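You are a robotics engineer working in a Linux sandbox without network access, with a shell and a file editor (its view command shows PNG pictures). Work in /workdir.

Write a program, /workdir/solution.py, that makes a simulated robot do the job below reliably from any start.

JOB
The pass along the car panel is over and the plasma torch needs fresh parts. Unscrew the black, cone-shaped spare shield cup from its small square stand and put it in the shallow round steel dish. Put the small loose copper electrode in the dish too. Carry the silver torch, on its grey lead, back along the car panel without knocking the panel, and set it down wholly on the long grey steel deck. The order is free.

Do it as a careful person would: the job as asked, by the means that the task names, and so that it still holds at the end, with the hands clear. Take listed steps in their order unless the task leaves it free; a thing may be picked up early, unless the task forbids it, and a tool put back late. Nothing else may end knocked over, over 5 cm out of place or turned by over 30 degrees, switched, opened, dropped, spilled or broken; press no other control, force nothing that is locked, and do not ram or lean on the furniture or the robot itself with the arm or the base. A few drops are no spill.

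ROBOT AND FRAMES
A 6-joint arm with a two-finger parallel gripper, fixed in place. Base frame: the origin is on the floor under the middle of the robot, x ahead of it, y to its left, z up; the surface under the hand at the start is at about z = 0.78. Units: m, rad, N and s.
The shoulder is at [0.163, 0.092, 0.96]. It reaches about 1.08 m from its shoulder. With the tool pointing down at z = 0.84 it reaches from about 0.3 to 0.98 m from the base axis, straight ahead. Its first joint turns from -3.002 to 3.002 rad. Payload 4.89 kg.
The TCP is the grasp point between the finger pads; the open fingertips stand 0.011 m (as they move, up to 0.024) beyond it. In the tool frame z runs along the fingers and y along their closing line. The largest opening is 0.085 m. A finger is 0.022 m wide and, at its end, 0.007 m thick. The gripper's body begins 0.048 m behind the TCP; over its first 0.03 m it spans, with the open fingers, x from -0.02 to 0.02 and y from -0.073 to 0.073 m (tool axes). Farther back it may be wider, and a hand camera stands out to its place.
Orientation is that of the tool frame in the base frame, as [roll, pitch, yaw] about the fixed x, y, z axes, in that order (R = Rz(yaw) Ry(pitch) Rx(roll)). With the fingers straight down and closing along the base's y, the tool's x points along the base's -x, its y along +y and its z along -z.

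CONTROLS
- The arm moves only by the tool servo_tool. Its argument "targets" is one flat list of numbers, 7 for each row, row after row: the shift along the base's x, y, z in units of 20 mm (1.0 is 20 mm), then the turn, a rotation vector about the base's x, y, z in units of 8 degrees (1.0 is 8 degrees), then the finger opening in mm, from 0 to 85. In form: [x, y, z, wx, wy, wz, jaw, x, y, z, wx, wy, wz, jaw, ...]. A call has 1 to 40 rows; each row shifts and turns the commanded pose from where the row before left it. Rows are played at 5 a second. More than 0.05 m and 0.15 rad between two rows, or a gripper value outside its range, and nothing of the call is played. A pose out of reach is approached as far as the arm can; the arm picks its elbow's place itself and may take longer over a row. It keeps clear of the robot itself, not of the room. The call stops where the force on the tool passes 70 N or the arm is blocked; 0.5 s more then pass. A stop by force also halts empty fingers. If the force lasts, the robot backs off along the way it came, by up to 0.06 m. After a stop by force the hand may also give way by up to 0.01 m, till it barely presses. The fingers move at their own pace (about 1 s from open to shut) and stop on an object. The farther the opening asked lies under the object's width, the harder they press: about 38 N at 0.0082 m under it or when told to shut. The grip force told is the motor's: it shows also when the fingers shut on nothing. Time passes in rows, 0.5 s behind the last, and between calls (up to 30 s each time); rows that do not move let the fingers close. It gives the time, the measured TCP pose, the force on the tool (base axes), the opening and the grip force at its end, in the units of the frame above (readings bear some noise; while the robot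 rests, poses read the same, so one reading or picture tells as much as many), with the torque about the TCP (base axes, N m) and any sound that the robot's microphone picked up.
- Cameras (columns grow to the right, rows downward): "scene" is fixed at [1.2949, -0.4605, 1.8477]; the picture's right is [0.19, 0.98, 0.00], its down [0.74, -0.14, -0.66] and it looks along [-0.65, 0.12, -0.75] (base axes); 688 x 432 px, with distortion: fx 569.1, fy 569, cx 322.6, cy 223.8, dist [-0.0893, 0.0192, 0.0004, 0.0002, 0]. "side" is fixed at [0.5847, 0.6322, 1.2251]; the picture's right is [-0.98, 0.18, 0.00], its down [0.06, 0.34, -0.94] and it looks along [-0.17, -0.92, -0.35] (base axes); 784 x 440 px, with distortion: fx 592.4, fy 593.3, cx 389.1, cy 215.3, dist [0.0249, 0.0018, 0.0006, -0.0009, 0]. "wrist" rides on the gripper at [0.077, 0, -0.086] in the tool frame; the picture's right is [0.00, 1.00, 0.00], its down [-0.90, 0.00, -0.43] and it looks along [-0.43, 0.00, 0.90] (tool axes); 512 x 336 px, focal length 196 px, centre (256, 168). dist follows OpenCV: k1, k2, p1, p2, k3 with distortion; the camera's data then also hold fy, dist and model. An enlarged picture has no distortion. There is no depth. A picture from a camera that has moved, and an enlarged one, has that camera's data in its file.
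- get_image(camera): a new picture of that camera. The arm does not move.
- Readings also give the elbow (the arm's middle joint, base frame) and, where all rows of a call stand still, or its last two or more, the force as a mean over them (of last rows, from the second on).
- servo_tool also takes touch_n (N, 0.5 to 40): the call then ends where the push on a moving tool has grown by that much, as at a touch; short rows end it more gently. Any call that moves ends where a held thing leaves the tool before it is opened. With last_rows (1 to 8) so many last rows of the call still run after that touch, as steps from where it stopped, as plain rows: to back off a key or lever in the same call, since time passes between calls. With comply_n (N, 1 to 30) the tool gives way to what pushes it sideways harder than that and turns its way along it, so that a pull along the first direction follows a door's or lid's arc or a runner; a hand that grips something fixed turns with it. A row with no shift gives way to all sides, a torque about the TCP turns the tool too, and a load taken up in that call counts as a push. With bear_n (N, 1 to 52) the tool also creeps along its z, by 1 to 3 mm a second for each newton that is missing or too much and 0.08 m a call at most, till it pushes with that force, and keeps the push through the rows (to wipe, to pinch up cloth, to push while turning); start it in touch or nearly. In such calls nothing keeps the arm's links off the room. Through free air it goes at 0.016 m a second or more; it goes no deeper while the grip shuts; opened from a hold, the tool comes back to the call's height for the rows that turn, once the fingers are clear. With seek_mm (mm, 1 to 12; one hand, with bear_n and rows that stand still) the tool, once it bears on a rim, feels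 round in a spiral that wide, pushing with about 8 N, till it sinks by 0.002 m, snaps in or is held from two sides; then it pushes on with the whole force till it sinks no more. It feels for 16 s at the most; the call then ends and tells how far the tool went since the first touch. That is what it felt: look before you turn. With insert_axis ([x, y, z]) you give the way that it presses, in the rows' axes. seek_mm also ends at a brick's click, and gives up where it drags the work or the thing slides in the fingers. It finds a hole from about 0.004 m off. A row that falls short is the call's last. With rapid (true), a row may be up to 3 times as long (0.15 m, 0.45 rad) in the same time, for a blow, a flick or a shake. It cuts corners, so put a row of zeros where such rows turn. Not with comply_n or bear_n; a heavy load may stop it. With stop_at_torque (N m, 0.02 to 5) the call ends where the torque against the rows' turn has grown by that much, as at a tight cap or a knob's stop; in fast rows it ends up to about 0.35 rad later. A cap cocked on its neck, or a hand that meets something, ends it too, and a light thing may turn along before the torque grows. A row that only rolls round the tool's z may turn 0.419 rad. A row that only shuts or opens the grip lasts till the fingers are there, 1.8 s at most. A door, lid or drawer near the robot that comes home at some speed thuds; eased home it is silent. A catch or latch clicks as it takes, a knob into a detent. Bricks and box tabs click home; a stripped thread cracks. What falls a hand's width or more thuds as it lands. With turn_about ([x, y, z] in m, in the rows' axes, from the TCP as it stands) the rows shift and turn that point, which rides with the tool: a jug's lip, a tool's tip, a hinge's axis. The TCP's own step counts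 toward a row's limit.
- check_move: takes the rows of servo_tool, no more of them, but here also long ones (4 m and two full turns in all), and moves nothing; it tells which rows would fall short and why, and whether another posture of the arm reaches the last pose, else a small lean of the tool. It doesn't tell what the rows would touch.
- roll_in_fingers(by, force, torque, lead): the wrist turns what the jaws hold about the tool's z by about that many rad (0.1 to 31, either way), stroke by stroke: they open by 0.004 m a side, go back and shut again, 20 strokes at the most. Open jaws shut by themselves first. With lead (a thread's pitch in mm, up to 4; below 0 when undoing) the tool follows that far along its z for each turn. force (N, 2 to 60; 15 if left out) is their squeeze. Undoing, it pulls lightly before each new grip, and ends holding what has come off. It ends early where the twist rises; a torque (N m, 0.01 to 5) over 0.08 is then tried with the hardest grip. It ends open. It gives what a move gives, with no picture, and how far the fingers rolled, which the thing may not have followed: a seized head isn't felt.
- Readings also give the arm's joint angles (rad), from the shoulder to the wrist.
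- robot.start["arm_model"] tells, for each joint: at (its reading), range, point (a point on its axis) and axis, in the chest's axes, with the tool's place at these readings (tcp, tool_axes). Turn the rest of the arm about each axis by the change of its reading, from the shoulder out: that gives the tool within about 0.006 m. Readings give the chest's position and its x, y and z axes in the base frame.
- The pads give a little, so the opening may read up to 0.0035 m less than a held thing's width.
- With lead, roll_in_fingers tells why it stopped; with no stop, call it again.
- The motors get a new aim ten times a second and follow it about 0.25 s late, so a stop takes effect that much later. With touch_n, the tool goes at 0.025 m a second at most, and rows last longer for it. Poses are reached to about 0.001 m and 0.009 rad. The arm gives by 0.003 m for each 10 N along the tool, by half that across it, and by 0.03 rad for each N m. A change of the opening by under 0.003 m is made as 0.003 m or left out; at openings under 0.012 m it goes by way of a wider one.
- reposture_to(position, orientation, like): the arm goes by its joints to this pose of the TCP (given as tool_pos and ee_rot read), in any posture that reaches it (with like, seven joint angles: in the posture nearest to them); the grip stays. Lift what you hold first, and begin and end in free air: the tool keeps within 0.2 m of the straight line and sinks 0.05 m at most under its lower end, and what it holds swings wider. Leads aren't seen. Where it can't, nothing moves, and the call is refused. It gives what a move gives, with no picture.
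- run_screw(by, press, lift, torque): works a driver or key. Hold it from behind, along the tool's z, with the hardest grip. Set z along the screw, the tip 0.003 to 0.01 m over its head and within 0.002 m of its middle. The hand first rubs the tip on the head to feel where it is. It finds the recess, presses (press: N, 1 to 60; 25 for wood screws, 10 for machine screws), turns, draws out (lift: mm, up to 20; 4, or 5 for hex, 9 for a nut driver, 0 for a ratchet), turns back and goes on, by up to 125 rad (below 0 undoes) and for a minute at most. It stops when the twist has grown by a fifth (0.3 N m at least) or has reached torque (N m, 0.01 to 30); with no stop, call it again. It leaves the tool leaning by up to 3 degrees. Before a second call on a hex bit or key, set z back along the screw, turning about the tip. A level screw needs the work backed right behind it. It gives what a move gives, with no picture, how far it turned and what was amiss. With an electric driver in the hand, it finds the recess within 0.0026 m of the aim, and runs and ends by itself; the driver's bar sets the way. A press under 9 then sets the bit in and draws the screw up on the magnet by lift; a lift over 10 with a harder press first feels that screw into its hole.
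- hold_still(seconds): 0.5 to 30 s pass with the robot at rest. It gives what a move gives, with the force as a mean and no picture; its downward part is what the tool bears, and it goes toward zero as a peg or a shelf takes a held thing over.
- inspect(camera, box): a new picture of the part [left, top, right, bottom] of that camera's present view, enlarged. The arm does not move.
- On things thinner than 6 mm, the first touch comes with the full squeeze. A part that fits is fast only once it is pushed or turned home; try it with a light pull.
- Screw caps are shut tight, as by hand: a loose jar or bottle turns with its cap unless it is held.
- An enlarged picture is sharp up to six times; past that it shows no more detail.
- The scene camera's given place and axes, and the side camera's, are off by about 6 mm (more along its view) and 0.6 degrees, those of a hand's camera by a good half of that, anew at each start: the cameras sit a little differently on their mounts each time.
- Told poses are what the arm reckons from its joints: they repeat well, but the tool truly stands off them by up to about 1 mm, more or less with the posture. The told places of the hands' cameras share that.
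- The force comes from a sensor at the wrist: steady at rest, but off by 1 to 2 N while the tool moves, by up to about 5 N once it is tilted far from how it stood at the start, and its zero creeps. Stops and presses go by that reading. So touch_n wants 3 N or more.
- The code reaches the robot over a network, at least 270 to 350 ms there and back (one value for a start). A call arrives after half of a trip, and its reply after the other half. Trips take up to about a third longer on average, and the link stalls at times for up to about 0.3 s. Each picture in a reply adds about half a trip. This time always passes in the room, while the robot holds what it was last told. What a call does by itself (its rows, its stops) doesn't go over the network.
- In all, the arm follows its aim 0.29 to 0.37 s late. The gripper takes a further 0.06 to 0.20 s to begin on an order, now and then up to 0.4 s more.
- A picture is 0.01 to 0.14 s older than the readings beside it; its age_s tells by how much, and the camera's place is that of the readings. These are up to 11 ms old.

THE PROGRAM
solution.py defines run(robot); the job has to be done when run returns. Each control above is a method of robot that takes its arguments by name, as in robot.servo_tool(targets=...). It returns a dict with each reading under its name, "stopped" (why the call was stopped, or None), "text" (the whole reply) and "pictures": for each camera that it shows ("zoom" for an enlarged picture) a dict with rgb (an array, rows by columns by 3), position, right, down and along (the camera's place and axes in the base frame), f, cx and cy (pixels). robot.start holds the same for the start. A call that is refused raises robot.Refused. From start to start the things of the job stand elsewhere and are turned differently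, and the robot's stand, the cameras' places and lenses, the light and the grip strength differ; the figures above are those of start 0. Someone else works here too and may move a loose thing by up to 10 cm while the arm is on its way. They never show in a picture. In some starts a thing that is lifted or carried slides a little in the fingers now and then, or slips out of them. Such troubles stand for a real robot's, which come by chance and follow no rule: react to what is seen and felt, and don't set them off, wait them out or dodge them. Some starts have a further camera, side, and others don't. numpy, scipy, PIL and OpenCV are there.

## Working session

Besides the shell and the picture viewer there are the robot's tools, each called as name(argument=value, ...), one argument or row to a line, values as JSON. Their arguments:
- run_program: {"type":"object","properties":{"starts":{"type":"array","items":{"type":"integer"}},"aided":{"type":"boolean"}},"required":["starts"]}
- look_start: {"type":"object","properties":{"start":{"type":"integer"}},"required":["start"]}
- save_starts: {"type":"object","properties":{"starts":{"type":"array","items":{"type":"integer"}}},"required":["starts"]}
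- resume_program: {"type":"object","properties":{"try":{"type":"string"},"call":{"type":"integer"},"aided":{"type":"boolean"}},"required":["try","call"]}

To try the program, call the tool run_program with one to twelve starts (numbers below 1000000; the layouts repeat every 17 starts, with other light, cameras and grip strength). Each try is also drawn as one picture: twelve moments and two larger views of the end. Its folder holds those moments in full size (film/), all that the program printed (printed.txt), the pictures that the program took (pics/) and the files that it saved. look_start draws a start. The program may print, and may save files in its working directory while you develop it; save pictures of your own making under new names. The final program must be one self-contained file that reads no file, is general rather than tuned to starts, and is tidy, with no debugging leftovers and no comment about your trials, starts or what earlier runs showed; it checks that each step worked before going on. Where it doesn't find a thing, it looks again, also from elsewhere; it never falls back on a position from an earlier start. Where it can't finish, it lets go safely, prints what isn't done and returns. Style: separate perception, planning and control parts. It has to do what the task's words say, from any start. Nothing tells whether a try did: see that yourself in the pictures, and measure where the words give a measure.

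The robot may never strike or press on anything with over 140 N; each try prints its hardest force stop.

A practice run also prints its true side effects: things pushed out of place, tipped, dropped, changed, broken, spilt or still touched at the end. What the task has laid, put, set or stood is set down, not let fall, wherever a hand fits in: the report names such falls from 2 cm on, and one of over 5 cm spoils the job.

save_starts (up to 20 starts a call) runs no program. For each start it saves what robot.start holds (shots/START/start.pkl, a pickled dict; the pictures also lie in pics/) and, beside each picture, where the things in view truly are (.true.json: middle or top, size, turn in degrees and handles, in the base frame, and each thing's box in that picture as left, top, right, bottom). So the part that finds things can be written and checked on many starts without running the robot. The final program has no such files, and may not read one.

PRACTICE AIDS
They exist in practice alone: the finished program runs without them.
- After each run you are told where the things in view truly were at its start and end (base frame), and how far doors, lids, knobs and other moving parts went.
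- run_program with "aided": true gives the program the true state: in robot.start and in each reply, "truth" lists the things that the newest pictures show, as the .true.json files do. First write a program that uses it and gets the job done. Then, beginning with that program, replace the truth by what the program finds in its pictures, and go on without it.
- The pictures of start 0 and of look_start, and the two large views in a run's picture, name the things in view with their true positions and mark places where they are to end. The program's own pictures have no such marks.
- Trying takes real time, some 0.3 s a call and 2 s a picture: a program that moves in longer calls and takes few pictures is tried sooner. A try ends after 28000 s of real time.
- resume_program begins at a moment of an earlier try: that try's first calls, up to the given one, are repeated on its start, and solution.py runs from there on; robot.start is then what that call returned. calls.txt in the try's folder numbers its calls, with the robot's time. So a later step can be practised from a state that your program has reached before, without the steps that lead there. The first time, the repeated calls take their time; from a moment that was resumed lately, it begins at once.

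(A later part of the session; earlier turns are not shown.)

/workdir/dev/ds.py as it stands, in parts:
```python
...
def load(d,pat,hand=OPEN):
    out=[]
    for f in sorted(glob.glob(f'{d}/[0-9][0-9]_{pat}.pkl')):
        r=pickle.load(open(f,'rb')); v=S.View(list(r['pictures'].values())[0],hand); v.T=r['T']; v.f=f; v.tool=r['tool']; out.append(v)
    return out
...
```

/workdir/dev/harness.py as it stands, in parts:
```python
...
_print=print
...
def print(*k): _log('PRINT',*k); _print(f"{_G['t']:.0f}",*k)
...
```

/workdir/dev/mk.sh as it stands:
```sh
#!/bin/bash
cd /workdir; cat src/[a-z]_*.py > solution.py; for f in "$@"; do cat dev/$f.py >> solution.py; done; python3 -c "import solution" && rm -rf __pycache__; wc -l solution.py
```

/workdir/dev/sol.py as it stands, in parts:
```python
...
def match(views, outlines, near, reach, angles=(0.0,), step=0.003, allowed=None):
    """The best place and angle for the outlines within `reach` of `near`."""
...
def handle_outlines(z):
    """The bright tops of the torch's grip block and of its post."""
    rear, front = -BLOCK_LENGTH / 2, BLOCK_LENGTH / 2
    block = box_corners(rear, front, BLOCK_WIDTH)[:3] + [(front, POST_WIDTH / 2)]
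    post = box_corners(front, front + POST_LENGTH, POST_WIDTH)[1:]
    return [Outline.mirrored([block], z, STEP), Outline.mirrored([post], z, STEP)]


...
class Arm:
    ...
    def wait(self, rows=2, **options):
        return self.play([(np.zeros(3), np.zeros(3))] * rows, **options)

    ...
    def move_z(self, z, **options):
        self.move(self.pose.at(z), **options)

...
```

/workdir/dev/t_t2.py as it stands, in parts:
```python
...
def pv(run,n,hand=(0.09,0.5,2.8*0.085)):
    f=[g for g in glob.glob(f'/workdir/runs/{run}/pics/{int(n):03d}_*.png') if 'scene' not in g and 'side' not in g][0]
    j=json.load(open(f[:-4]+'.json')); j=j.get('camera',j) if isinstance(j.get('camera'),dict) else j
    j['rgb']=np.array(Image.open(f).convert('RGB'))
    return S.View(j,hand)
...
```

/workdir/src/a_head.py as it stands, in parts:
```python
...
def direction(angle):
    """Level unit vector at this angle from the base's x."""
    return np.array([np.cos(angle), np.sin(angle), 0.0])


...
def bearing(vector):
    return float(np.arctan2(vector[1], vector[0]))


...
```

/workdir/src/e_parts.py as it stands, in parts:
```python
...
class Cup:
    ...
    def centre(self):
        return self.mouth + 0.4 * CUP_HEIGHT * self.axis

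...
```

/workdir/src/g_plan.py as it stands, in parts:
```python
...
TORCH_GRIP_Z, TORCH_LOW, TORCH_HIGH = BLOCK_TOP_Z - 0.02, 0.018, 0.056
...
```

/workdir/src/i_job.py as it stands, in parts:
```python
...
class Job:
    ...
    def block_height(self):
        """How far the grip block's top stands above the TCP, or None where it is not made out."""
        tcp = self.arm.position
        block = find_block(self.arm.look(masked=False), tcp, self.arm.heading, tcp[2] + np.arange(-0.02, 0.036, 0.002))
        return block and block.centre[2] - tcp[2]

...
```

View /workdir/runs/035_start2004/film.png

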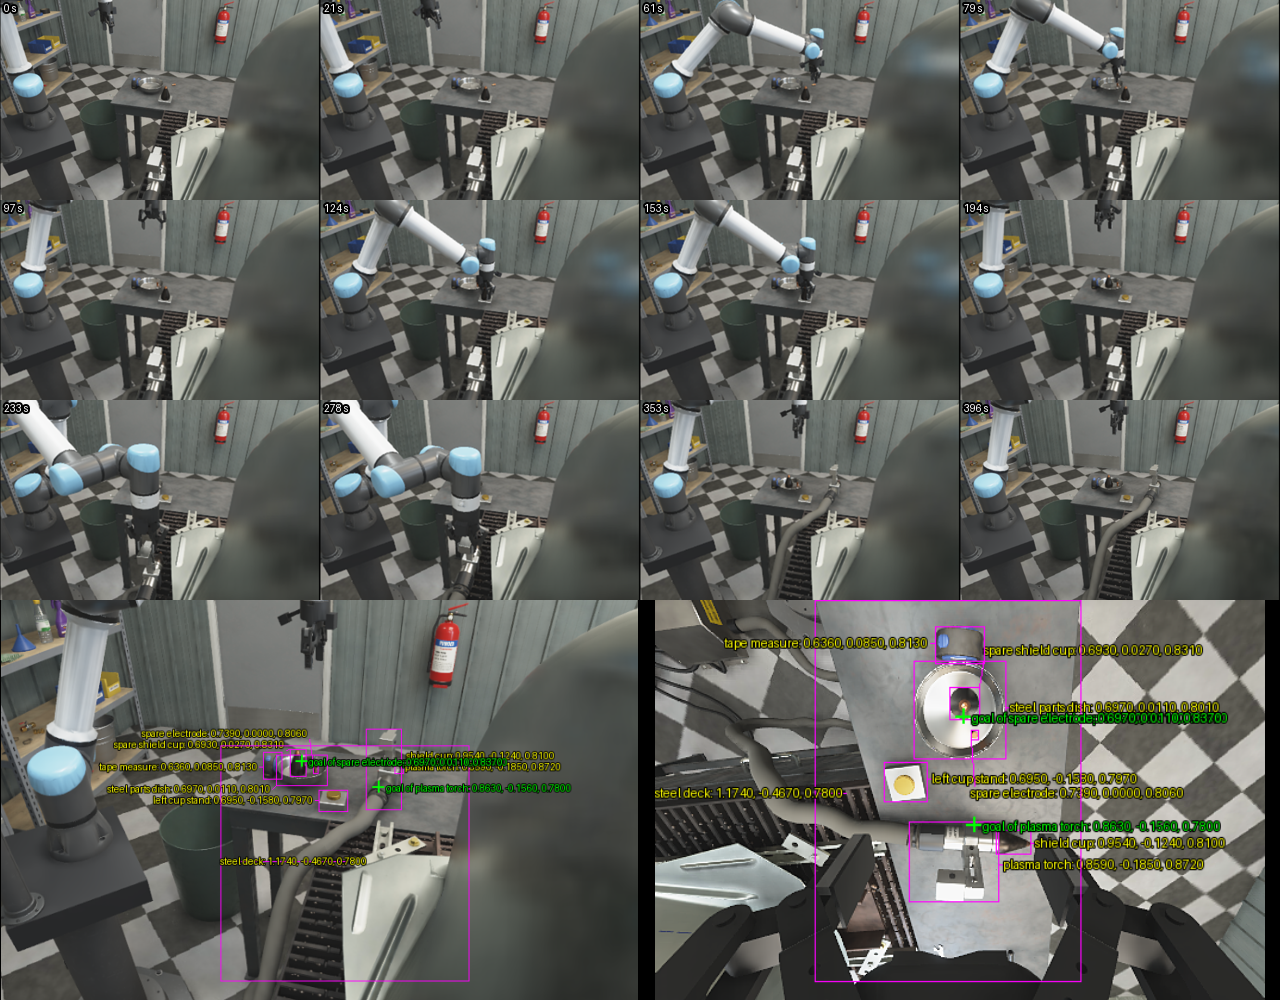

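```bash
cd /workdir && grep -n "" runs/035_start2004/calls.txt | sed -n 96,125p | cut -d: -f2 | tr '\n' ';'; ls runs/035_start2004/pics | grep png | tr '\n' ' '; cat dev/pm.py
```

```text
96 197.6 s get_image;97 200.6 s servo_tool;98 200.9 s get_image;99 206.9 s servo_tool;100 208.0 s servo_tool;101 208.3 s get_image;102 209.9 s servo_tool;103 210.2 s get_image;104 216.5 s servo_tool;105 216.8 s get_image;106 218.3 s servo_tool;107 221.4 s servo_tool;108 222.8 s servo_tool;109 224.8 s servo_tool;110 225.1 s get_image;111 228.1 s servo_tool;112 228.4 s get_image;113 233.0 s servo_tool;114 233.3 s get_image;115 236.1 s servo_tool;116 237.8 s servo_tool;117 239.9 s servo_tool;118 241.3 s servo_tool;119 243.0 s servo_tool;120 244.9 s servo_tool;121 246.6 s servo_tool;122 248.5 s servo_tool;123 250.2 s servo_tool;124 253.7 s servo_tool;125 254.0 s get_image;000_scene.png 000_side.png 000_wrist.png 004_wrist.png 006_wrist.png 009_wrist.png 011_wrist.png 014_wrist.png 016_wrist.png 020_wrist.png 023_wrist.png 027_zoom.png 031_zoom.png 040_wrist.png 050_wrist.png 051_wrist.png 055_wrist.png 057_wrist.png 061_wrist.png 062_zoom.png 066_zoom.png 069_zoom.png 074_wrist.png 089_wrist.png 107_wrist.png 115_wrist.png 116_zoom.png 120_wrist.png 122_wrist.png 126_wrist.png 128_wrist.png 130_wrist.png 136_wrist.png 138_wrist.png 141_wrist.png 153_wrist.png 155_wrist.png 158_wrist.png 163_wrist.png 165_wrist.png 168_wrist.png 170_wrist.png 173_wrist.png 175_wrist.png 177_wrist.png 180_wrist.png 182_wrist.png 195_wrist.png 197_wrist.png 201_wrist.png 202_zoom.png 204_wrist.png 207_zoom.png 210_zoom.png 220_wrist.png 221_wrist.png 224_wrist.png 225_zoom.png 227_wrist.png 228_zoom.png import sys,glob
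from PIL import Image, ImageDraw
run,ns=sys.argv[1],sys.argv[2].split(','); cols=int(sys.argv[3]) if len(sys.argv)>3 else 3
W,H=512,336
im=Image.new('RGB',(W*cols,H*((len(ns)+cols-1)//cols)))
for i,n in enumerate(ns):
    f=[g for g in glob.glob(f'runs/{run}/pics/{int(n):03d}_*.png') if 'scene' not in g and 'side' not in g][0]
    p=Image.open(f).convert('RGB').resize((W,H))
    ImageDraw.Draw(p).text((4,4),n,fill=(255,255,0))
    im.paste(p,(i%cols*W,i//cols*H))
im.save('dev/a.png')
```

```bash
cd /workdir && python3 dev/pm.py 035_start2004 126,128,130,136,138,141,153,155,158 3; for n in 130 136 138 141 158 163 165 168 170 173 175 177 180 182; do python3 -c "
import json,numpy as np;j=json.load(open('runs/035_start2004/pics/${n}_wrist.json'));print($n,np.round(j['position'],3))"; done
```

```text
130 [ 0.368 -0.564  1.127]
136 [ 0.371 -0.563  1.027]
138 [ 0.372 -0.564  1.049]
141 [ 0.382 -0.507  1.056]
158 [ 0.364 -0.549  1.126]
163 [ 0.367 -0.546  1.028]
165 [ 0.366 -0.548  1.04 ]
168 [ 0.383 -0.507  1.049]
170 [ 0.468 -0.422  1.045]
173 [ 0.575 -0.314  1.044]
175 [ 0.595 -0.293  1.084]
177 [ 0.719 -0.258  1.082]
180 [ 0.856 -0.205  1.08 ]
182 [ 0.915 -0.144  1.083]
```

View /workdir/dev/a.png

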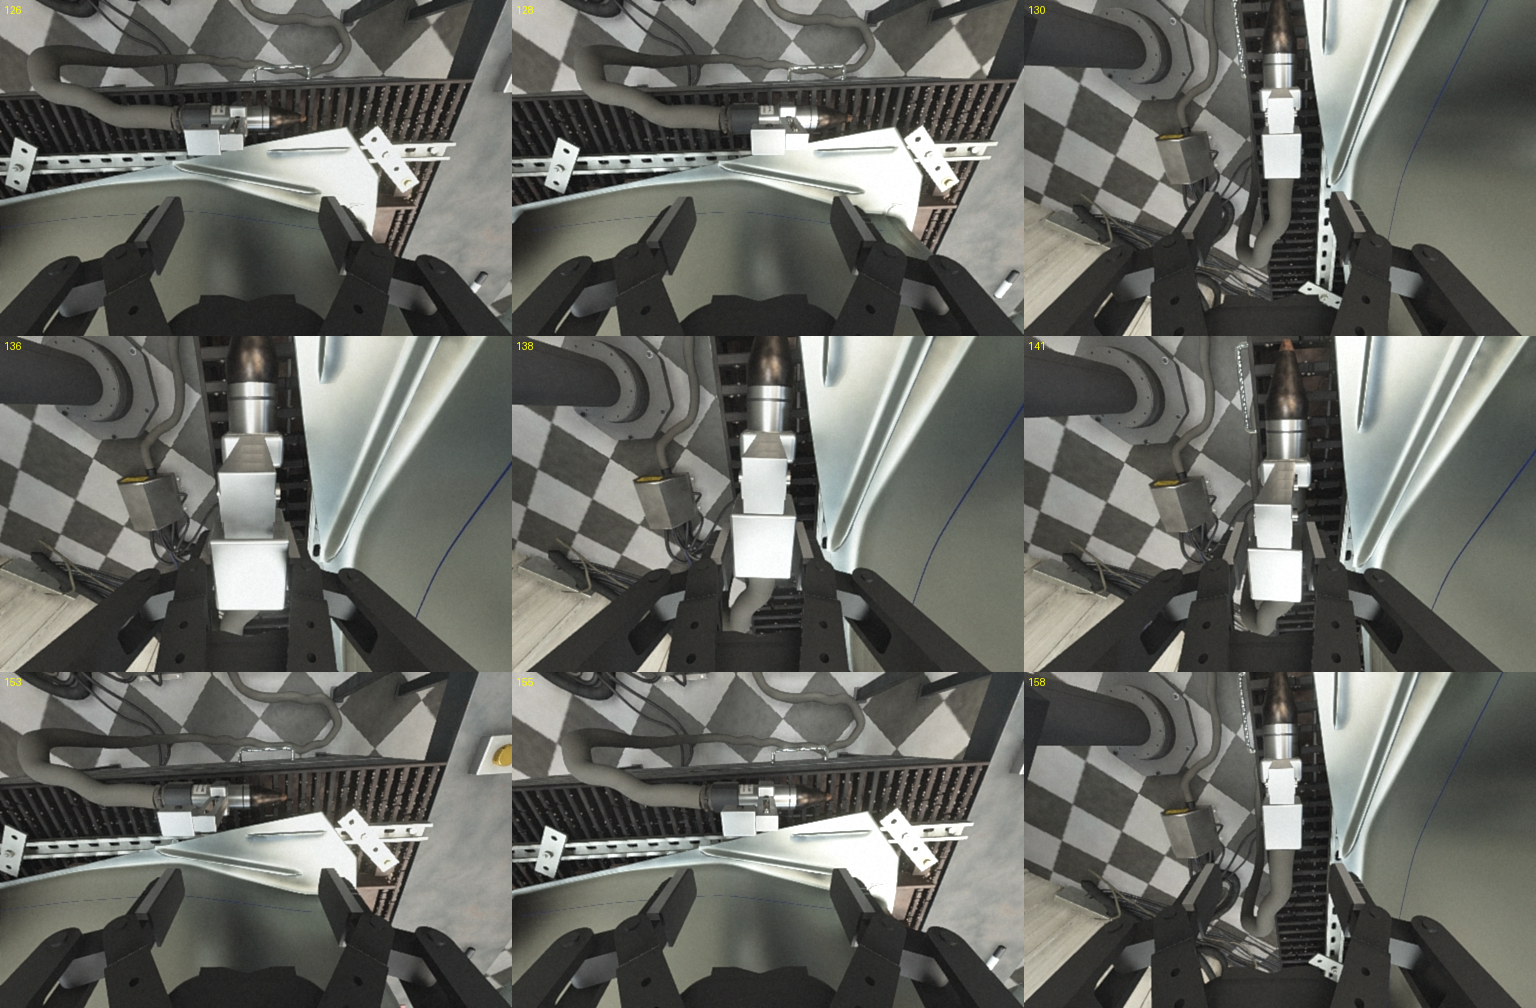

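```bash
cd /workdir && cat > dev/t_b.py <<'E'
from t_t2 import *
run='035_start2004'
for n in (136,138,141,163,165,168,170,173,175,177,180,182):
    v=pv(run,n,None); j=json.load(open(f'/workdir/runs/{run}/pics/{n}_wrist.json'))
    along=np.array(j['along']); h=S.bearing(-along)
    tcp=np.array(j['position'])-0.077*S.direction(h)-[0,0,0.086]
    zs=tcp[2]+np.arange(-0.02,0.036,0.002)
    sc=[S.match([v],S.handle_outlines(z),tcp,0.018,h+np.radians([-4,0,4]),0.001).score for z in zs]
    print(n,j['f'],tcp.round(3),'best',round(zs[np.argmax(sc)]-tcp[2],3),np.round(sc,2)[::2])
E
cd dev && python3 t_b.py; python3 - <<'E'
import json
print(json.load(open('/workdir/runs/035_start2004/pics/000_wrist.json')))
E
```

```text
136 195.8 [ 0.315 -0.615  0.941] best 0.016 [0.47 0.47 0.48 0.49 0.51 0.55 0.63 0.74 0.78 0.86 0.7  0.57 0.58 0.45]
138 195.8 [ 0.315 -0.616  0.963] best -0.008 [0.66 0.74 0.78 0.88 0.85 0.65 0.66 0.63 0.59 0.47 0.54 0.59 0.51 0.42]
141 195.8 [ 0.327 -0.561  0.97 ] best -0.002 [0.45 0.49 0.53 0.55 0.63 0.63 0.61 0.53 0.57 0.52 0.48 0.48 0.43 0.39]
163 195.8 [ 0.31  -0.598  0.942] best 0.016 [0.48 0.48 0.49 0.5  0.53 0.58 0.65 0.75 0.78 0.86 0.71 0.62 0.58 0.49]
165 195.8 [ 0.308 -0.597  0.954] best 0.014 [0.46 0.48 0.5  0.51 0.53 0.56 0.63 0.74 0.86 0.84 0.63 0.64 0.59 0.48]
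168 195.8 [ 0.325 -0.558  0.963] best 0.014 [0.41 0.44 0.47 0.5  0.54 0.55 0.58 0.66 0.83 0.86 0.67 0.58 0.55 0.5 ]
170 195.8 [ 0.41  -0.473  0.959] best 0.014 [0.43 0.45 0.49 0.52 0.55 0.55 0.61 0.71 0.87 0.85 0.67 0.57 0.52 0.51]
173 195.8 [ 0.518 -0.366  0.958] best 0.012 [0.45 0.46 0.49 0.52 0.54 0.56 0.61 0.76 0.91 0.83 0.71 0.57 0.52 0.5 ]
175 195.8 [ 0.538 -0.345  0.998] best 0.012 [0.46 0.47 0.52 0.53 0.53 0.54 0.61 0.81 0.9  0.76 0.68 0.58 0.52 0.47]
177 195.8 [ 0.66  -0.308  0.996] best 0.012 [0.55 0.46 0.47 0.49 0.49 0.5  0.56 0.72 0.82 0.76 0.62 0.51 0.54 0.47]
180 195.8 [ 0.797 -0.255  0.994] best 0.012 [0.45 0.46 0.49 0.51 0.52 0.52 0.57 0.68 0.86 0.8  0.61 0.58 0.54 0.54]
182 195.8 [ 0.858 -0.195  0.997] best 0.006 [0.46 0.47 0.49 0.49 0.61 0.72 0.82 0.83 0.56 0.47 0.48 0.46 0.49 0.49]
{'position': [0.451, 0.189, 1.2071], 'right': [-0.0009, 1.0, 0.0007], 'down': [0.9027, 0.0005, 0.4302], 'along': [0.4302, 0.0011, -0.9027], 'f': 195.8, 'cx': 256.0, 'cy': 168.0, 'age_s': 0.039}
```

save_starts(
  starts=[2004],
)

```text
shots/2004: start.pkl, pics/000_scene.true.json, pics/000_wrist.true.json, pics/000_side.true.json
```

```bash
cd /workdir && cat > dev/tb.py <<'E'


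def _tb_(robot):
    now=robot.start; robot.start=_pickle.load(open('/workdir/shots/2004/start.pkl','rb')); job=Job(robot); arm=job.arm; arm.reading=now; arm.jaw=0
    for k in range(3):
        _print(arm.position, arm.heading, arm.upward_force, job.block_height())
        if k==0: arm.move_z(TORCH_GRIP_Z+TORCH_LOW,speed=0.04)
        else: arm.wait(3)
_run=_tb_
E
dev/mk.sh harness tb
```

```text
1795 solution.py
```

resume_program(
  try="035_start2004",
  call=109,
  aided=true,
)

```text
start 2004: the program ran to its end; ended at 234 s after 6 calls; force stops 0; side effects: torch is still touched; picture: runs/045_start2004/film.png
truly, at the start (base frame, m): left cup stand middle [0.689, -0.152, 0.797], turned 135.0 degrees; spare shield cup middle [0.689, -0.152, 0.84], turned 135.0 degrees; steel parts dish middle [0.697, 0.011, 0.801], turned 135.0 degrees; spare electrode middle [0.842, -0.028, 0.785], turned -104.0 degrees; plasma torch middle [0.333, -0.6, 0.871], turned 133.0 degrees; steel deck top [1.174, -0.467, 0.78], turned 135.0 degrees; tape measure middle [0.636, 0.085, 0.813], turned -145.0 degrees
truly, at the end (base frame, m): left cup stand middle [0.69, -0.152, 0.797], turned 136.0 degrees; spare shield cup middle [0.693, 0.027, 0.831], turned -5.0 degrees; steel parts dish middle [0.697, 0.011, 0.801], turned 135.0 degrees; spare electrode middle [0.739, 0.0, 0.806], turned -35.0 degrees; plasma torch middle [0.333, -0.598, 0.871], turned 131.0 degrees; steel deck top [1.174, -0.467, 0.78], turned 135.0 degrees; shield cup middle [0.417, -0.524, 0.809], turned 131.0 degrees; car panel middle [0.424, -0.94, 1.139], turned 135.0 degrees; near right strap nut middle [0.633, -0.429, 0.812], turned 135.0 degrees; near right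 strap middle [0.66, -0.43, 0.805], turned to -0.0 degrees (shut 0.0, open 50.0)
truly, parts that move: near right strap turns from 0 (shut) to 50 (open) degrees: -0 at the start, -0 to -0 on the way, -0 at the end
[ 0.3141 -0.6141  0.9425] 0.7320000000000001 1.7 0.014000000000000012
[ 0.3144 -0.6134  0.9556] 0.726 -16.2 0.0
[ 0.3144 -0.6143  0.9651] 0.724 2.39 -0.008000000000000007
```

```bash
cd /workdir && ls -d runs/04*; for r in 043_start2012 044_start2012; do echo $r; tail -1 runs/$r/solution.py; cat runs/$r/printed.txt; done; grep " ST" runs/038_start74/log.txt | cut -c1-170
```

```text
runs/040_start2012
runs/041_start2012
runs/042_start2012
runs/043_start2012
runs/045_start2004
043_start2012
_run=lambda r:_texp(r,DEPTH=0.023,FOLLOW=0.3,HIGH=0.034)
stop None 0.9387
grip (0.350,-0.520,0.9387) h43 F [ 0.2  2.2 -0.4] T [-0.    0.03  0.09] gap 0.0359 off [ 21.   0. -68.] y 44.0 t 90
0.0 (0.350,-0.520,0.9569) h43 F [ -1.2   1.5 -15.6] T [-0.06 -0.   -0.25] gap 0.0355 off [ 23.   0. -68.] y 42.0 t 89
1.0 (0.319,-0.470,0.9565) h43 F [ -1.   -0.1 -15.8] T [-0.11 -0.01  0.09] gap 0.0355 off [ 24.   0. -68.] y 43.0 t 87
2.0 (0.319,-0.197,0.9567) h43 F [ -1.9   0.6 -16.3] T [-0.2  -0.01  0.06] gap 0.0355 off [ 24.   0. -69.] y 43.0 t 87
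3.0 (0.318,-0.167,0.9723) h43 F [ -1.6   0.1 -17.4] T [-0.17  0.05  0.1 ] gap 0.0355 off [ 26.  -0. -69.] y 43.0 t 84
4.0 (0.331,-0.145,0.9728) h44 F [ -1.8   0.7 -17.7] T [-0.12  0.13 -0.02] gap 0.0355 off [ 25.   0. -71.] y 44.0 t 85
4.1 (0.343,-0.123,0.9723) h44 F [ -2.9   1.3 -17.2] T [-0.08 -0.   -0.16] gap 0.0359 off [ 24.   1. -72.] y 44.0 t 86
4.2 (0.355,-0.100,0.9728) h42 F [ -2.5   0.7 -17.2] T [-0.06  0.07 -0.07] gap 0.0359 off [ 23.  -0. -73.] y 42.0 t 86
4.3 (0.366,-0.078,0.9724) h41 F [ -3.1   0.9 -17.2] T [-0.05  0.06 -0.13] gap 0.0359 off [ 23.  -0. -73.] y 40.0 t 87
4.4 (0.380,-0.056,0.9734) h38 F [ -2.9   1.  -17.2] T [-0.14  0.1  -0.05] gap 0.0359 off [ 22.   0. -74.] y 38.0 t 87
5.0 (0.391,-0.030,0.9740) h37 F [ -3.1   1.1 -17.1] T [-0.08  0.09 -0.08] gap 0.0359 off [ 21.   0. -76.] y 37.0 t 88
5.1 (0.403,-0.002,0.9725) h36 F [ -3.6   1.1 -16.4] T [-0.09  0.14 -0.1 ] gap 0.0359 off [ 18.   0. -79.] y 36.0 t 90
5.2 (0.416,0.024,0.9729) h34 F [ -3.6   0.9 -17.2] T [-0.09  0.08 -0.02] gap 0.0359 off [ 20.   0. -79.] y 34.0 t 90
5.3 (0.427,0.051,0.9725) h34 F [ -4.3   1.1 -17.1] T [-0.04  0.11 -0.09] gap 0.0359 off [ 19.   0. -79.] y 34.0 t 90
5.4 (0.439,0.078,0.9733) h32 F [ -4.    1.2 -17.3] T [-0.09  0.09 -0.08] gap 0.0359 off [ 18.   1. -79.] y 32.0 t 90
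6.0 (0.440,0.107,0.9725) h31 F [ -4.    0.7 -17. ] T [-0.07  0.05  0.01] gap 0.0359 off [ 18.  -1. -79.] y 31.0 t 90
6.1 (0.439,0.135,0.9737) h31 F [ -3.8   0.5 -17.1] T [-0.06  0.06 -0.02] gap 0.0359 off [ 18.  -0. -81.] y 31.0 t 90
6.2 (0.439,0.162,0.9727) h31 F [ -4.1   0.8 -17.1] T [-0.13  0.12  0.03] gap 0.0359 off [ 14.  -1. -88.] y 31.0 t 91
open (0.439,0.163,0.9607) h31 F [ 0.1 -0.1  0.1] T [-0.01  0.04 -0.01] gap 0.071 off [  9.   1. -89.] y 30.0 t 90
044_start2012
  73.2 ST grip (0.348,-0.522,0.9420) h42 F [0.1 1.3 0.7] T [-0.11  0.03  0.07] gap 0.0359 20.3 off [ 22.   0. -71.] yaw 43.0 tilt 90
  76.7 ST 0.0 (0.349,-0.522,0.9592) h41 F [ -0.7   1.8 -15.5] T [-0.17 -0.01 -0.17] gap 0.0356 19.3 off [ 23.  -1. -71.] yaw 41.0 tilt 89
  81.9 ST 1.0 (0.319,-0.473,0.9607) h42 F [ -1.2   0.3 -16. ] T [-0.2  -0.12  0.11] gap 0.0356 19.9 off [ 26.  -2. -71.] yaw 42.0 tilt 87
  89.5 ST 2.0 (0.318,-0.350,0.9604) h42 F [ -1.5  -0.1 -16. ] T [-0.14 -0.11  0.09] gap 0.0356 19.8 off [ 26.  -1. -71.] yaw 42.0 tilt 86
  98.5 ST 3.0 (0.318,-0.197,0.9593) h42 F [ -2.4   0.3 -16.7] T [-0.19 -0.05  0.08] gap 0.0356 20.2 off [ 26.  -1. -71.] yaw 42.0 tilt 86
 102.3 ST 4.0 (0.319,-0.182,0.9788) h42 F [ -1.9   0.1 -18.1] T [-0.22 -0.08  0.1 ] gap 0.0356 20.2 off [ 28.  -1. -71.] yaw 42.0 tilt 85
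 106.0 ST 4.1 (0.319,-0.168,0.9978) h42 F [ -1.7   0.6 -18. ] T [-0.29 -0.05  0.08] gap 0.0359 20.1 off [ 29.  -1. -71.] yaw 42.0 tilt 84
 109.9 ST 5.0 (0.330,-0.146,0.9982) h42 F [ -1.7   0.9 -18.2] T [-0.34 -0.    0.09] gap 0.0359 19.7 off [ 29.  -1. -71.] yaw 42.0 tilt 83
 113.8 ST 5.1 (0.343,-0.123,0.9978) h42 F [ -2.   -0.  -18.4] T [-0.17  0.01  0.11] gap 0.0359 19.6 off [ 29.  -1. -71.] yaw 42.0 tilt 83
 117.5 ST 5.2 (0.354,-0.101,0.9978) h42 F [ -2.9   1.7 -17.6] T [-0.21  0.   -0.02] gap 0.0359 19.7 off [ 29.  -1. -71.] yaw 42.0 tilt 83
 121.3 ST 5.3 (0.366,-0.079,0.9977) h41 F [ -2.7   3.4 -18.7] T [ 0.07 -0.05 -0.39] gap 0.0359 19.3 off [ 30.   1. -72.] yaw 41.0 tilt 82
 125.1 ST 5.4 (0.379,-0.057,0.9980) h42 F [ -2.7   2.3 -18. ] T [ 0.14  0.08 -0.38] gap 0.0359 19.5 off [ 29.  -0. -72.] yaw 41.0 tilt 84
 129.0 ST 6.0 (0.391,-0.030,0.9977) h42 F [ -3.3   2.3 -17.7] T [-0.02  0.08 -0.32] gap 0.0359 20.1 off [ 27.  -1. -75.] yaw 42.0 tilt 86
 133.1 ST 6.1 (0.402,-0.003,0.9982) h42 F [ -4.1   2.6 -17.9] T [ 0.09  0.07 -0.45] gap 0.0359 20.1 off [ 26.  -0. -75.] yaw 41.0 tilt 87
 137.0 ST 6.2 (0.415,0.024,0.9973) h41 F [ -4.1   3.  -18.5] T [ 0.16  0.12 -0.56] gap 0.0364 19.9 off [ 25.  -0. -75.] yaw 40.0 tilt 88
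 140.9 ST 6.3 (0.427,0.051,0.9975) h42 F [ -4.7   3.9 -18.4] T [ 0.13  0.03 -0.58] gap 0.0369 19.2 off [ 23.  -1. -77.] yaw 40.0 tilt 89
 145.0 ST 6.4 (0.438,0.078,0.9984) h42 F [ -5.    4.  -18.2] T [ 0.15  0.11 -0.61] gap 0.0372 19.7 off [ 21.  -1. -77.] yaw 39.0 tilt 90
 148.9 ST 7.0 (0.438,0.106,0.9988) h42 F [ -5.3   3.1 -18.2] T [ 0.14  0.07 -0.48] gap 0.0372 19.7 off [ 21.  -1. -78.] yaw 39.0 tilt 91
 152.9 ST 7.1 (0.439,0.135,0.9979) h42 F [ -3.9   3.3 -18.5] T [ 0.12  0.05 -0.53] gap 0.0369 20.2 off [ 22.  -1. -78.] yaw 39.0 tilt 90
 156.8 ST 7.2 (0.439,0.163,0.9973) h42 F [ -4.2   3.4 -18. ] T [ 0.06  0.04 -0.49] gap 0.0369 20.5 off [ 21.  -1. -78.] yaw 39.0 tilt 90
 166.5 ST down (0.438,0.163,0.9536) h42 F [-4.7  5.6 -3. ] T [ 0.45  0.12 -0.65] gap 0.0377 19.7 off [ 17.  -1. -81.] yaw 38.0 tilt 94
 171.4 ST open (0.438,0.162,0.9540) h41 F [ 0.5 -0.1  0. ] T [ 0.03  0.03 -0.02] gap 0.0699 0.2 off [ 12.   4. -82.] yaw 33.0 tilt 90
 180.7 ST end (0.439,0.163,1.1005) h43 F [-0.1  0.3 -0.1] T [-0.03 -0.01 -0.01] gap 0.0848 0.1 off [  11.    5. -229.] yaw 33.0 tilt 90tail: cannot open 'runs/044_start2012/solution.py' for reading: No such file or directory
cat: runs/044_start2012/printed.txt: No such file or directory
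```

```bash
cd /workdir && cat src/b_view.py | sed -n 1,121p; cat dev/lay.py; cat dev/lane.py
```

```text
# ---------------------------------------------------------------------------------------------
# Perception: pictures
# ---------------------------------------------------------------------------------------------
def sample(image, pixels):
    """The image's values at a two-dimensional array of pixels."""
    pixels = pixels.astype(np.float32)
    return cv2.remap(image, pixels[..., 0], pixels[..., 1], cv2.INTER_LINEAR, borderMode=cv2.BORDER_REPLICATE)


class Grid:
    """A level raster about a centre; its columns run along `angle`, its rows a quarter turn on."""

    def __init__(self, centre, half, step, angle=0.0):
        self.centre, self.step, self.angle = at_height(centre, 0.0), step, angle
        self.axes = np.array([direction(angle), direction(angle + np.pi / 2)])
        self.middle = np.round(np.broadcast_to(half, 2) / step).astype(int)
        self.xs, self.ys = (np.arange(-n, n + 1) * step for n in self.middle)
        self.shape = (len(self.ys), len(self.xs))

    def points(self, z):
        return self.centre + self.xs[None, :, None] * self.axes[0] + self.ys[:, None, None] * self.axes[1] + z * UP

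    def point(self, column, row, z=0.0):
        return self.centre + (np.array([column, row]) - self.middle) * self.step @ self.axes + z * UP

    def cells(self, points):
        """Column and row, with fractions, of points in the base frame."""
        return (np.asarray(points) - self.centre) @ self.axes.T / self.step + self.middle


class View:
    """One picture with its camera.

    `hand` gives the downward slopes of the view from which on the hand hides it, at the sides and in
    the middle, and the sideways slope at which that middle ends.
    """

    def __init__(self, picture, hand=None):
        self.position = np.array(picture["position"], float)
        self.axes = np.array([picture["right"], picture["down"], picture["along"]], float)
        self.focal = np.array([picture["f"], picture.get("fy", picture["f"])], float)
        self.centre = np.array([picture["cx"], picture["cy"]], float) - 0.5
        self.dist = np.array(picture.get("dist", np.zeros(5)), float)
        self.hand = hand
        rgb = np.asarray(picture["rgb"], np.float32)
        self.size = np.array(rgb.shape[1::-1])
        self.rgb = cv2.GaussianBlur(rgb * self._white_balance(rgb), (0, 0), 0.7)
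        self.grey = self.rgb.mean(2)
        self.light = np.log(self.grey + 12)
        self._plans = {}

    @staticmethod
    def _white_balance(rgb):
        pixels = rgb[::3, ::3].reshape(-1, 3)
        pixels = pixels[(pixels.min(1) > 45) & (pixels.max(1) < 235)]
        if len(pixels) < 50:
            return np.ones(3, np.float32)
        return 1 / np.median(pixels / pixels.mean(1, keepdims=True), axis=0)

    def project(self, points):
        """Pixels of these points, and whether each is in the picture and not behind the hand."""
        local = (np.asarray(points, float) - self.position) @ self.axes.T
        depth = np.maximum(local[..., 2], 1e-3)
        x, y = local[..., 0] / depth, local[..., 1] / depth
        r2 = x * x + y * y
        seen = (local[..., 2] > 0.02) & (r2 < 3.0)
        if self.dist.any():
            k1, k2, p1, p2, k3 = self.dist
            seen &= r2 < 1.2
            gain = 1 + r2 * (k1 + r2 * (k2 + r2 * k3))
            x, y = x * gain + 2 * p1 * x * y + p2 * (r2 + 2 * x * x), y * gain + p1 * (r2 + 2 * y * y) + 2 * p2 * x * y
        pixels = np.clip(np.stack([x, y], -1) * self.focal + self.centre, -1e4, 1e4)
        return pixels, seen & self.shows(pixels)

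    def shows(self, pixels):
        inside = np.all((pixels >= 1) & (pixels <= self.size - 2), -1)
        if self.hand is None:
            return inside
        sides, middle, width = self.hand
        slopes = (pixels - self.centre) / self.focal
        return inside & (slopes[..., 1] < np.where(np.abs(slopes[..., 0]) < width, middle, sides))

    def on_level(self, pixels, z):
        """Where the rays through these pixels meet the level z."""
        matrix = np.array([[self.focal[0], 0, self.centre[0]], [0, self.focal[1], self.centre[1]], [0, 0, 1]])
        slopes = cv2.undistortPoints(np.asarray(pixels, float).reshape(-1, 1, 2), matrix, self.dist)[:, 0]
        rays = slopes @ self.axes[:2] + self.axes[2]
        return self.position + rays * (z - self.position[2]) / np.minimum(rays[:, 2:], -1e-3)

    def pixel_size(self, point):
        return float(np.linalg.norm(point - self.position) / self.focal[0])

    def plan(self, image, grid, z):
        """An image of this view as seen from straight above on the level z, and where it is known."""
        pixels, seen = self.project(grid.points(z))
        shrink = grid.step / self.pixel_size(at_height(grid.centre, z))
        if shrink > 1.3:
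            image = cv2.GaussianBlur(image, (0, 0), 0.4 * shrink)
        return sample(image, pixels), seen

    def slopes(self, grid, z):
        """Change of log brightness per cell of the plan, as complex numbers, and where it is known."""
        key = (grid, z)
        if key not in self._plans:
            light, seen = self.plan(self.light, grid, z)
            light = cv2.GaussianBlur(light, (0, 0), 0.7)
            slope = cv2.Sobel(light, cv2.CV_32F, 1, 0) / 8 + 1j * cv2.Sobel(light, cv2.CV_32F, 0, 1) / 8
            seen = cv2.erode(seen.astype(np.uint8), np.ones((3, 3), np.uint8)).astype(bool)
            self._plans[key] = (slope * seen, seen)
        return self._plans[key]

    @cached_property
    def copper(self):
        """0 to 1 for each pixel: orange, but not the yellow of brass."""
        red, green, blue = (self.rgb[..., i] for i in range(3))
        warmth = (red - blue) / (red + blue + 25)
        redness = (red - green) / np.maximum(red - blue, 1)
        bright = np.clip((red - 0.45 * np.median(self.grey)) / 15, 0, 1)
        return np.clip((warmth - 0.10) / 0.10, 0, 1) * np.clip((redness - 0.30) / 0.15, 0, 1) * bright


import json,glob,numpy as np
U=np.array([1,-1,0])/2**.5; V=np.array([1,1,0])/2**.5
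def truth(i):
    T={}
    for f in glob.glob(f'/workdir/shots/{i}/pics/*.true.json'):
        for t in json.load(open(f))['things']: T[t['name']]=t
    return T
def corner(T):
    return np.array(T['plasma torch']['centre'])*[1,1,0]+np.array([0.3327-0.227,-0.0353+0.636,0])
if __name__=='__main__':
  for i in range(17):
    T=truth(i); o=corner(T)
    print(i,'o uv',np.round([o@U,o@V],3),*[f"{n.split()[-1]} {(np.array(T[n]['centre'])-o)@U:.3f},{(np.array(T[n]['centre'])-o)@V:.3f} " for n in ('left cup stand','steel parts dish','spare electrode','plasma torch','tape measure') if n in T])


def _lane(robot):
    job=Job(robot); arm=job.arm; job.survey(); sc=job.scene
    job.attempt('el',job.move_electrode)
    k=int(abs(robot.start['pictures']['wrist']['rgb'].sum()))%3
    u=(0.36,0.38,0.40)[k]; ob=sc.obstacles
    sc.obstacles=lambda *w: np.vstack([ob(*w),[[*(_G['o']+u*_U+0.28*_V)[:2],0.076,0.82]]])
    for _ in range(3):
        if sc.torch_on_deck() or not job.attempt('torch',job.move_torch): break
    t=_T['plasma torch']; print('RESULT',u,_uv(job.route.points[-1]),sc.torch_on_deck(),_uv(t['centre']),t['yaw'],t['tilt'])
_run=_lane
```

```bash
cd /workdir && python3 dev/lay.py
```

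```text
0 o uv [0.26 0.21] stand 0.240,0.172  dish 0.042,0.168  electrode 0.472,0.173  torch 0.350,-0.500 
1 o uv [0.26 0.26] stand 0.240,0.184  dish 0.245,0.319  electrode 0.465,0.189  torch 0.350,-0.500  measure 0.035,0.314 
2 o uv [0.26 0.21] stand 0.320,0.070  dish 0.269,0.307  electrode 0.394,0.325  torch 0.350,-0.500 
3 o uv [0.26 0.26] stand 0.240,0.098  dish 0.279,0.330  electrode 0.457,0.115  torch 0.350,-0.500 
4 o uv [0.31 0.21] stand 0.240,0.205  dish 0.130,0.324  electrode 0.272,0.288  torch 0.350,-0.500 
5 o uv [0.31 0.26] stand 0.308,0.070  dish 0.199,0.189  electrode 0.508,0.220  torch 0.350,-0.500  measure 0.103,0.200 
6 o uv [0.31 0.26] stand 0.240,0.103  dish 0.238,0.251  electrode 0.066,0.362  torch 0.350,-0.500  measure 0.034,0.232 
7 o uv [0.26 0.21] stand 0.240,0.036  dish 0.199,0.324  electrode 0.275,0.114  torch 0.350,-0.500  measure 0.035,0.165 
8 o uv [0.26 0.21] stand 0.332,0.070  dish 0.222,0.190  electrode 0.408,0.264  torch 0.350,-0.500  measure 0.127,0.199 
9 o uv [0.26  0.311] stand 0.323,0.069  dish 0.213,0.189  electrode 0.341,0.331  torch 0.350,-0.500 
10 o uv [0.26 0.21] stand 0.240,0.102  dish 0.129,0.222  electrode 0.253,0.371  torch 0.350,-0.500 
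11 o uv [0.31  0.311] stand 0.240,0.196  dish 0.130,0.316  electrode 0.451,0.163  torch 0.350,-0.500  measure 0.035,0.326 
12 o uv [0.31 0.26] stand 0.273,0.070  dish 0.163,0.190  electrode 0.264,0.271  torch 0.350,-0.500 
13 o uv [0.26 0.21] stand 0.280,0.070  dish 0.207,0.229  electrode 0.397,0.292  torch 0.350,-0.500  measure 0.075,0.200 
14 o uv [0.26  0.311] stand 0.240,0.193  dish 0.170,0.330  electrode 0.383,0.368  torch 0.350,-0.500  measure 0.035,0.324 
15 o uv [0.31  0.311] stand 0.285,0.069  dish 0.175,0.190  electrode 0.305,0.265  torch 0.350,-0.500  measure 0.080,0.199 
16 o uv [0.31 0.26] stand 0.239,0.106  dish 0.156,0.306  electrode 0.105,0.184  torch 0.350,-0.500 
```

```bash
cd /workdir/dev && time python3 t_t2.py | grep -v "^    "; grep -n "def find_clutter" -A32 ../src/c_deck.py
```

```text
[125, 127] [ 0.366 -0.488  0.   ] 216 0.24 [0.0, -0.0, 0.68, 0.4, -0.0] [0.0, 0.0, 0.74, 0.43, 0.0]
[146, 148] [ 0.624 -0.344  0.   ] 36 0.63 [0.74, 0.79, 0.27, 0.46, 0.66] [0.75, 0.84, 0.31, 0.62, 0.75]
[167, 169] [ 0.692 -0.3    0.   ] 32 0.57 [0.68, 0.72, 0.22, 0.3, 0.7] [0.83, 0.85, 0.34, 0.46, 0.74]
[188, 190] [ 0.672 -0.344  0.   ] 44 0.41 [0.13, 0.8, 0.36, 0.29, -0.0] [0.41, 0.81, 0.42, 0.4, 0.11]
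[188] [ 0.676 -0.336  0.   ] 40 0.47 [-0.03, 0.59, 0.37, 0.76, -0.0] [0.55, 0.78, 0.46, 0.85, 0.26]
[190] [ 0.672 -0.38   0.   ] 172 0.43 [0.45, 0.67, 0.21, 0.33, -0.0] [0.48, 0.91, 0.29, 0.55, 0.0]
[194, 196, 198, 200, 202, 205] [ 0.54  -0.396  0.   ] 188 0.3 [0.16, 0.23, 0.59, 0.03, -0.0] [0.24, 0.31, 0.77, 0.16, 0.0]
96:def find_clutter(views, deck, known):
97-    """Discs (x, y, radius, top) over whatever stands on the deck apart from the known discs."""
98-    grid = Grid(deck.point(DECK_LENGTH / 2, 0), (DECK_LENGTH / 2, DECK_WIDTH / 2), 0.005, deck.angle)
99-    points = grid.points(DECK_Z)
100-    on_deck = deck.margin(points) > 0.012
101-    odd, count = np.zeros(grid.shape), np.zeros(grid.shape)
102-    for view in views:
103-        differs, seen = stands_out(view, grid, on_deck)
104-        odd, count = odd + (differs & seen), count + seen
105-    taken = odd > 0.6 * count
106-    for x, y, radius in known:
107-        taken &= np.hypot(points[..., 0] - x, points[..., 1] - y) > radius
108-    taken = cv2.morphologyEx(taken.astype(np.uint8), cv2.MORPH_CLOSE, np.ones((3, 3), np.uint8))
109-    _, labels, stats, _ = cv2.connectedComponentsWithStats(taken)
110-    taken &= stats[labels, cv2.CC_STAT_AREA] >= 10
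111-    bulky = cv2.dilate(cv2.erode(taken, np.ones((5, 5), np.uint8)), np.ones((9, 9), np.uint8))
112-    sizes = np.where(bulky[taken > 0, None], [0.01, DECK_Z + 0.07], [0.003, DECK_Z + 0.02])
113-    return np.column_stack([points[taken > 0, :2], sizes])
real	0m22.926s
user	0m22.232s
sys	0m0.274s
```

```bash
cd /workdir && python3 dev/pm.py 035_start2012 146,148,167,169,188,190 3
```

```text
(no output)
```

View /workdir/dev/a.png

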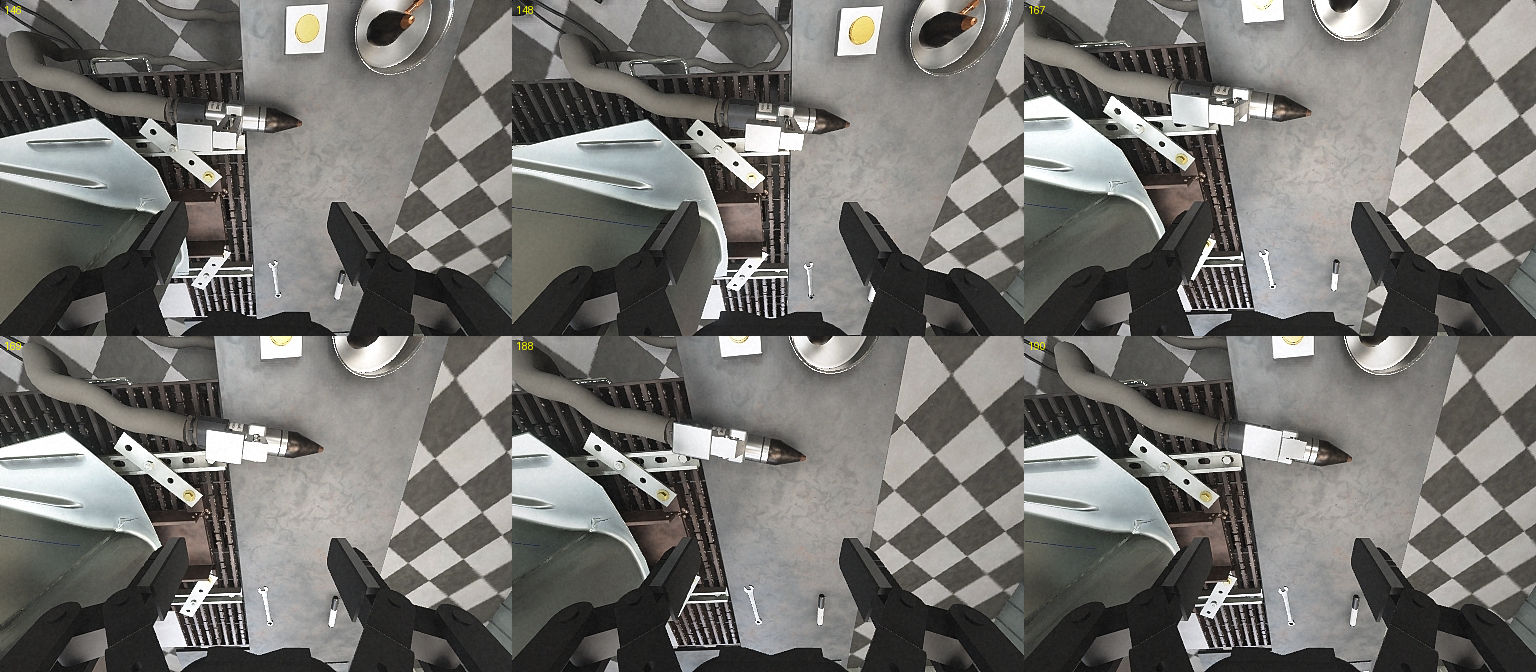

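```bash
cd /workdir/dev && cat > t_t3.py <<'E'
from t_t2 import *
import time
from dataclasses import replace
def outl(off): return S.handle_outlines(S.BLOCK_TOP_Z)+[replace(o,points=o.points+1j*off) for o in S.BARREL_OUTLINES]
run='035_start2012'
for ns in ([146,148],[167,169],[188,190],[194,196,198,200,202,205]):
    vs=[pv(run,n) for n in ns]; near=np.array([0.68,-0.33,0])
    t=time.process_time()
    for off in (-0.036,-0.024,-0.012,0,0.012,0.024,0.036):
        r=S.match(vs,outl(off),near,0.15,np.radians(np.arange(0,92,4)),0.004)
        f=S.match(vs,outl(off),r.centre,0.008,r.angle+np.radians(np.arange(-4,4.1,1)),0.002)
        print(ns,off,r.centre.round(3),round(np.degrees(r.angle)),round(r.score,2),f.centre.round(3),round(np.degrees(f.angle)),round(f.score,2))
    print(time.process_time()-t)
E
python3 t_t3.py
```

```text
[146, 148] -0.036 [ 0.628 -0.354  0.   ] 52 0.46 [ 0.626 -0.354  0.   ] 52 0.38
[146, 148] -0.024 [ 0.624 -0.346  0.   ] 44 0.43 [ 0.626 -0.35   0.   ] 47 0.43
[146, 148] -0.012 [ 0.62  -0.346  0.   ] 40 0.5 [ 0.626 -0.35   0.   ] 43 0.46
[146, 148] 0 [ 0.624 -0.346  0.   ] 36 0.61 [ 0.624 -0.344  0.   ] 37 0.61
[146, 148] 0.012 [ 0.624 -0.346  0.   ] 32 0.61 [ 0.622 -0.344  0.   ] 32 0.53
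[146, 148] 0.024 [ 0.628 -0.35   0.   ] 32 0.47 [ 0.626 -0.35   0.   ] 31 0.41
[146, 148] 0.036 [ 0.624 -0.346  0.   ] 24 0.34 [ 0.624 -0.348  0.   ] 26 0.31
7.163581903
[167, 169] -0.036 [ 0.688 -0.302  0.   ] 44 0.52 [ 0.686 -0.302  0.   ] 44 0.39
[167, 169] -0.024 [ 0.692 -0.302  0.   ] 40 0.56 [ 0.69  -0.302  0.   ] 40 0.48
[167, 169] -0.012 [ 0.692 -0.298  0.   ] 36 0.56 [ 0.69  -0.298  0.   ] 35 0.49
[167, 169] 0 [ 0.692 -0.298  0.   ] 32 0.57 [ 0.692 -0.298  0.   ] 32 0.56
[167, 169] 0.012 [ 0.692 -0.298  0.   ] 28 0.47 [ 0.69  -0.296  0.   ] 27 0.43
[167, 169] 0.024 [ 0.688 -0.298  0.   ] 24 0.41 [ 0.69  -0.294  0.   ] 23 0.36
[167, 169] 0.036 [ 0.644 -0.222  0.   ] 56 0.34 [ 0.644 -0.218  0.   ] 53 0.24
7.074795455
[188, 190] -0.036 [ 0.712 -0.274  0.   ] 36 0.5 [ 0.712 -0.276  0.   ] 35 0.42
[188, 190] -0.024 [ 0.716 -0.274  0.   ] 32 0.54 [ 0.712 -0.274  0.   ] 31 0.48
[188, 190] -0.012 [ 0.716 -0.274  0.   ] 28 0.51 [ 0.714 -0.274  0.   ] 27 0.47
[188, 190] 0 [ 0.672 -0.342  0.   ] 40 0.41 [ 0.672 -0.344  0.   ] 44 0.32
[188, 190] 0.012 [ 0.672 -0.342  0.   ] 36 0.33 [ 0.668 -0.34   0.   ] 35 0.3
[188, 190] 0.024 [ 0.556 -0.41   0.   ] 24 0.31 [ 0.56  -0.408  0.   ] 26 0.29
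[188, 190] 0.036 [ 0.716 -0.27   0.   ] 32 0.36 [ 0.714 -0.274  0.   ] 31 0.35
7.064515197
[194, 196, 198, 200, 202, 205] -0.036 [ 0.716 -0.278  0.   ] 36 0.41 [ 0.716 -0.274  0.   ] 34 0.34
[194, 196, 198, 200, 202, 205] -0.024 [ 0.716 -0.27   0.   ] 28 0.46 [ 0.716 -0.274  0.   ] 31 0.4
[194, 196, 198, 200, 202, 205] -0.012 [ 0.72  -0.278  0.   ] 28 0.41 [ 0.718 -0.274  0.   ] 27 0.34
[194, 196, 198, 200, 202, 205] 0 [ 0.72  -0.274  0.   ] 20 0.28 [ 0.716 -0.272  0.   ] 22 0.23
[194, 196, 198, 200, 202, 205] 0.012 [ 0.56 -0.41  0.  ] 36 0.29 [ 0.558 -0.41   0.   ] 35 0.26
[194, 196, 198, 200, 202, 205] 0.024 [ 0.564 -0.414  0.   ] 32 0.3 [ 0.564 -0.416  0.   ] 32 0.25
[194, 196, 198, 200, 202, 205] 0.036 [ 0.572 -0.418  0.   ] 28 0.3 [ 0.574 -0.42   0.   ] 28 0.25
7.567123735999999
```

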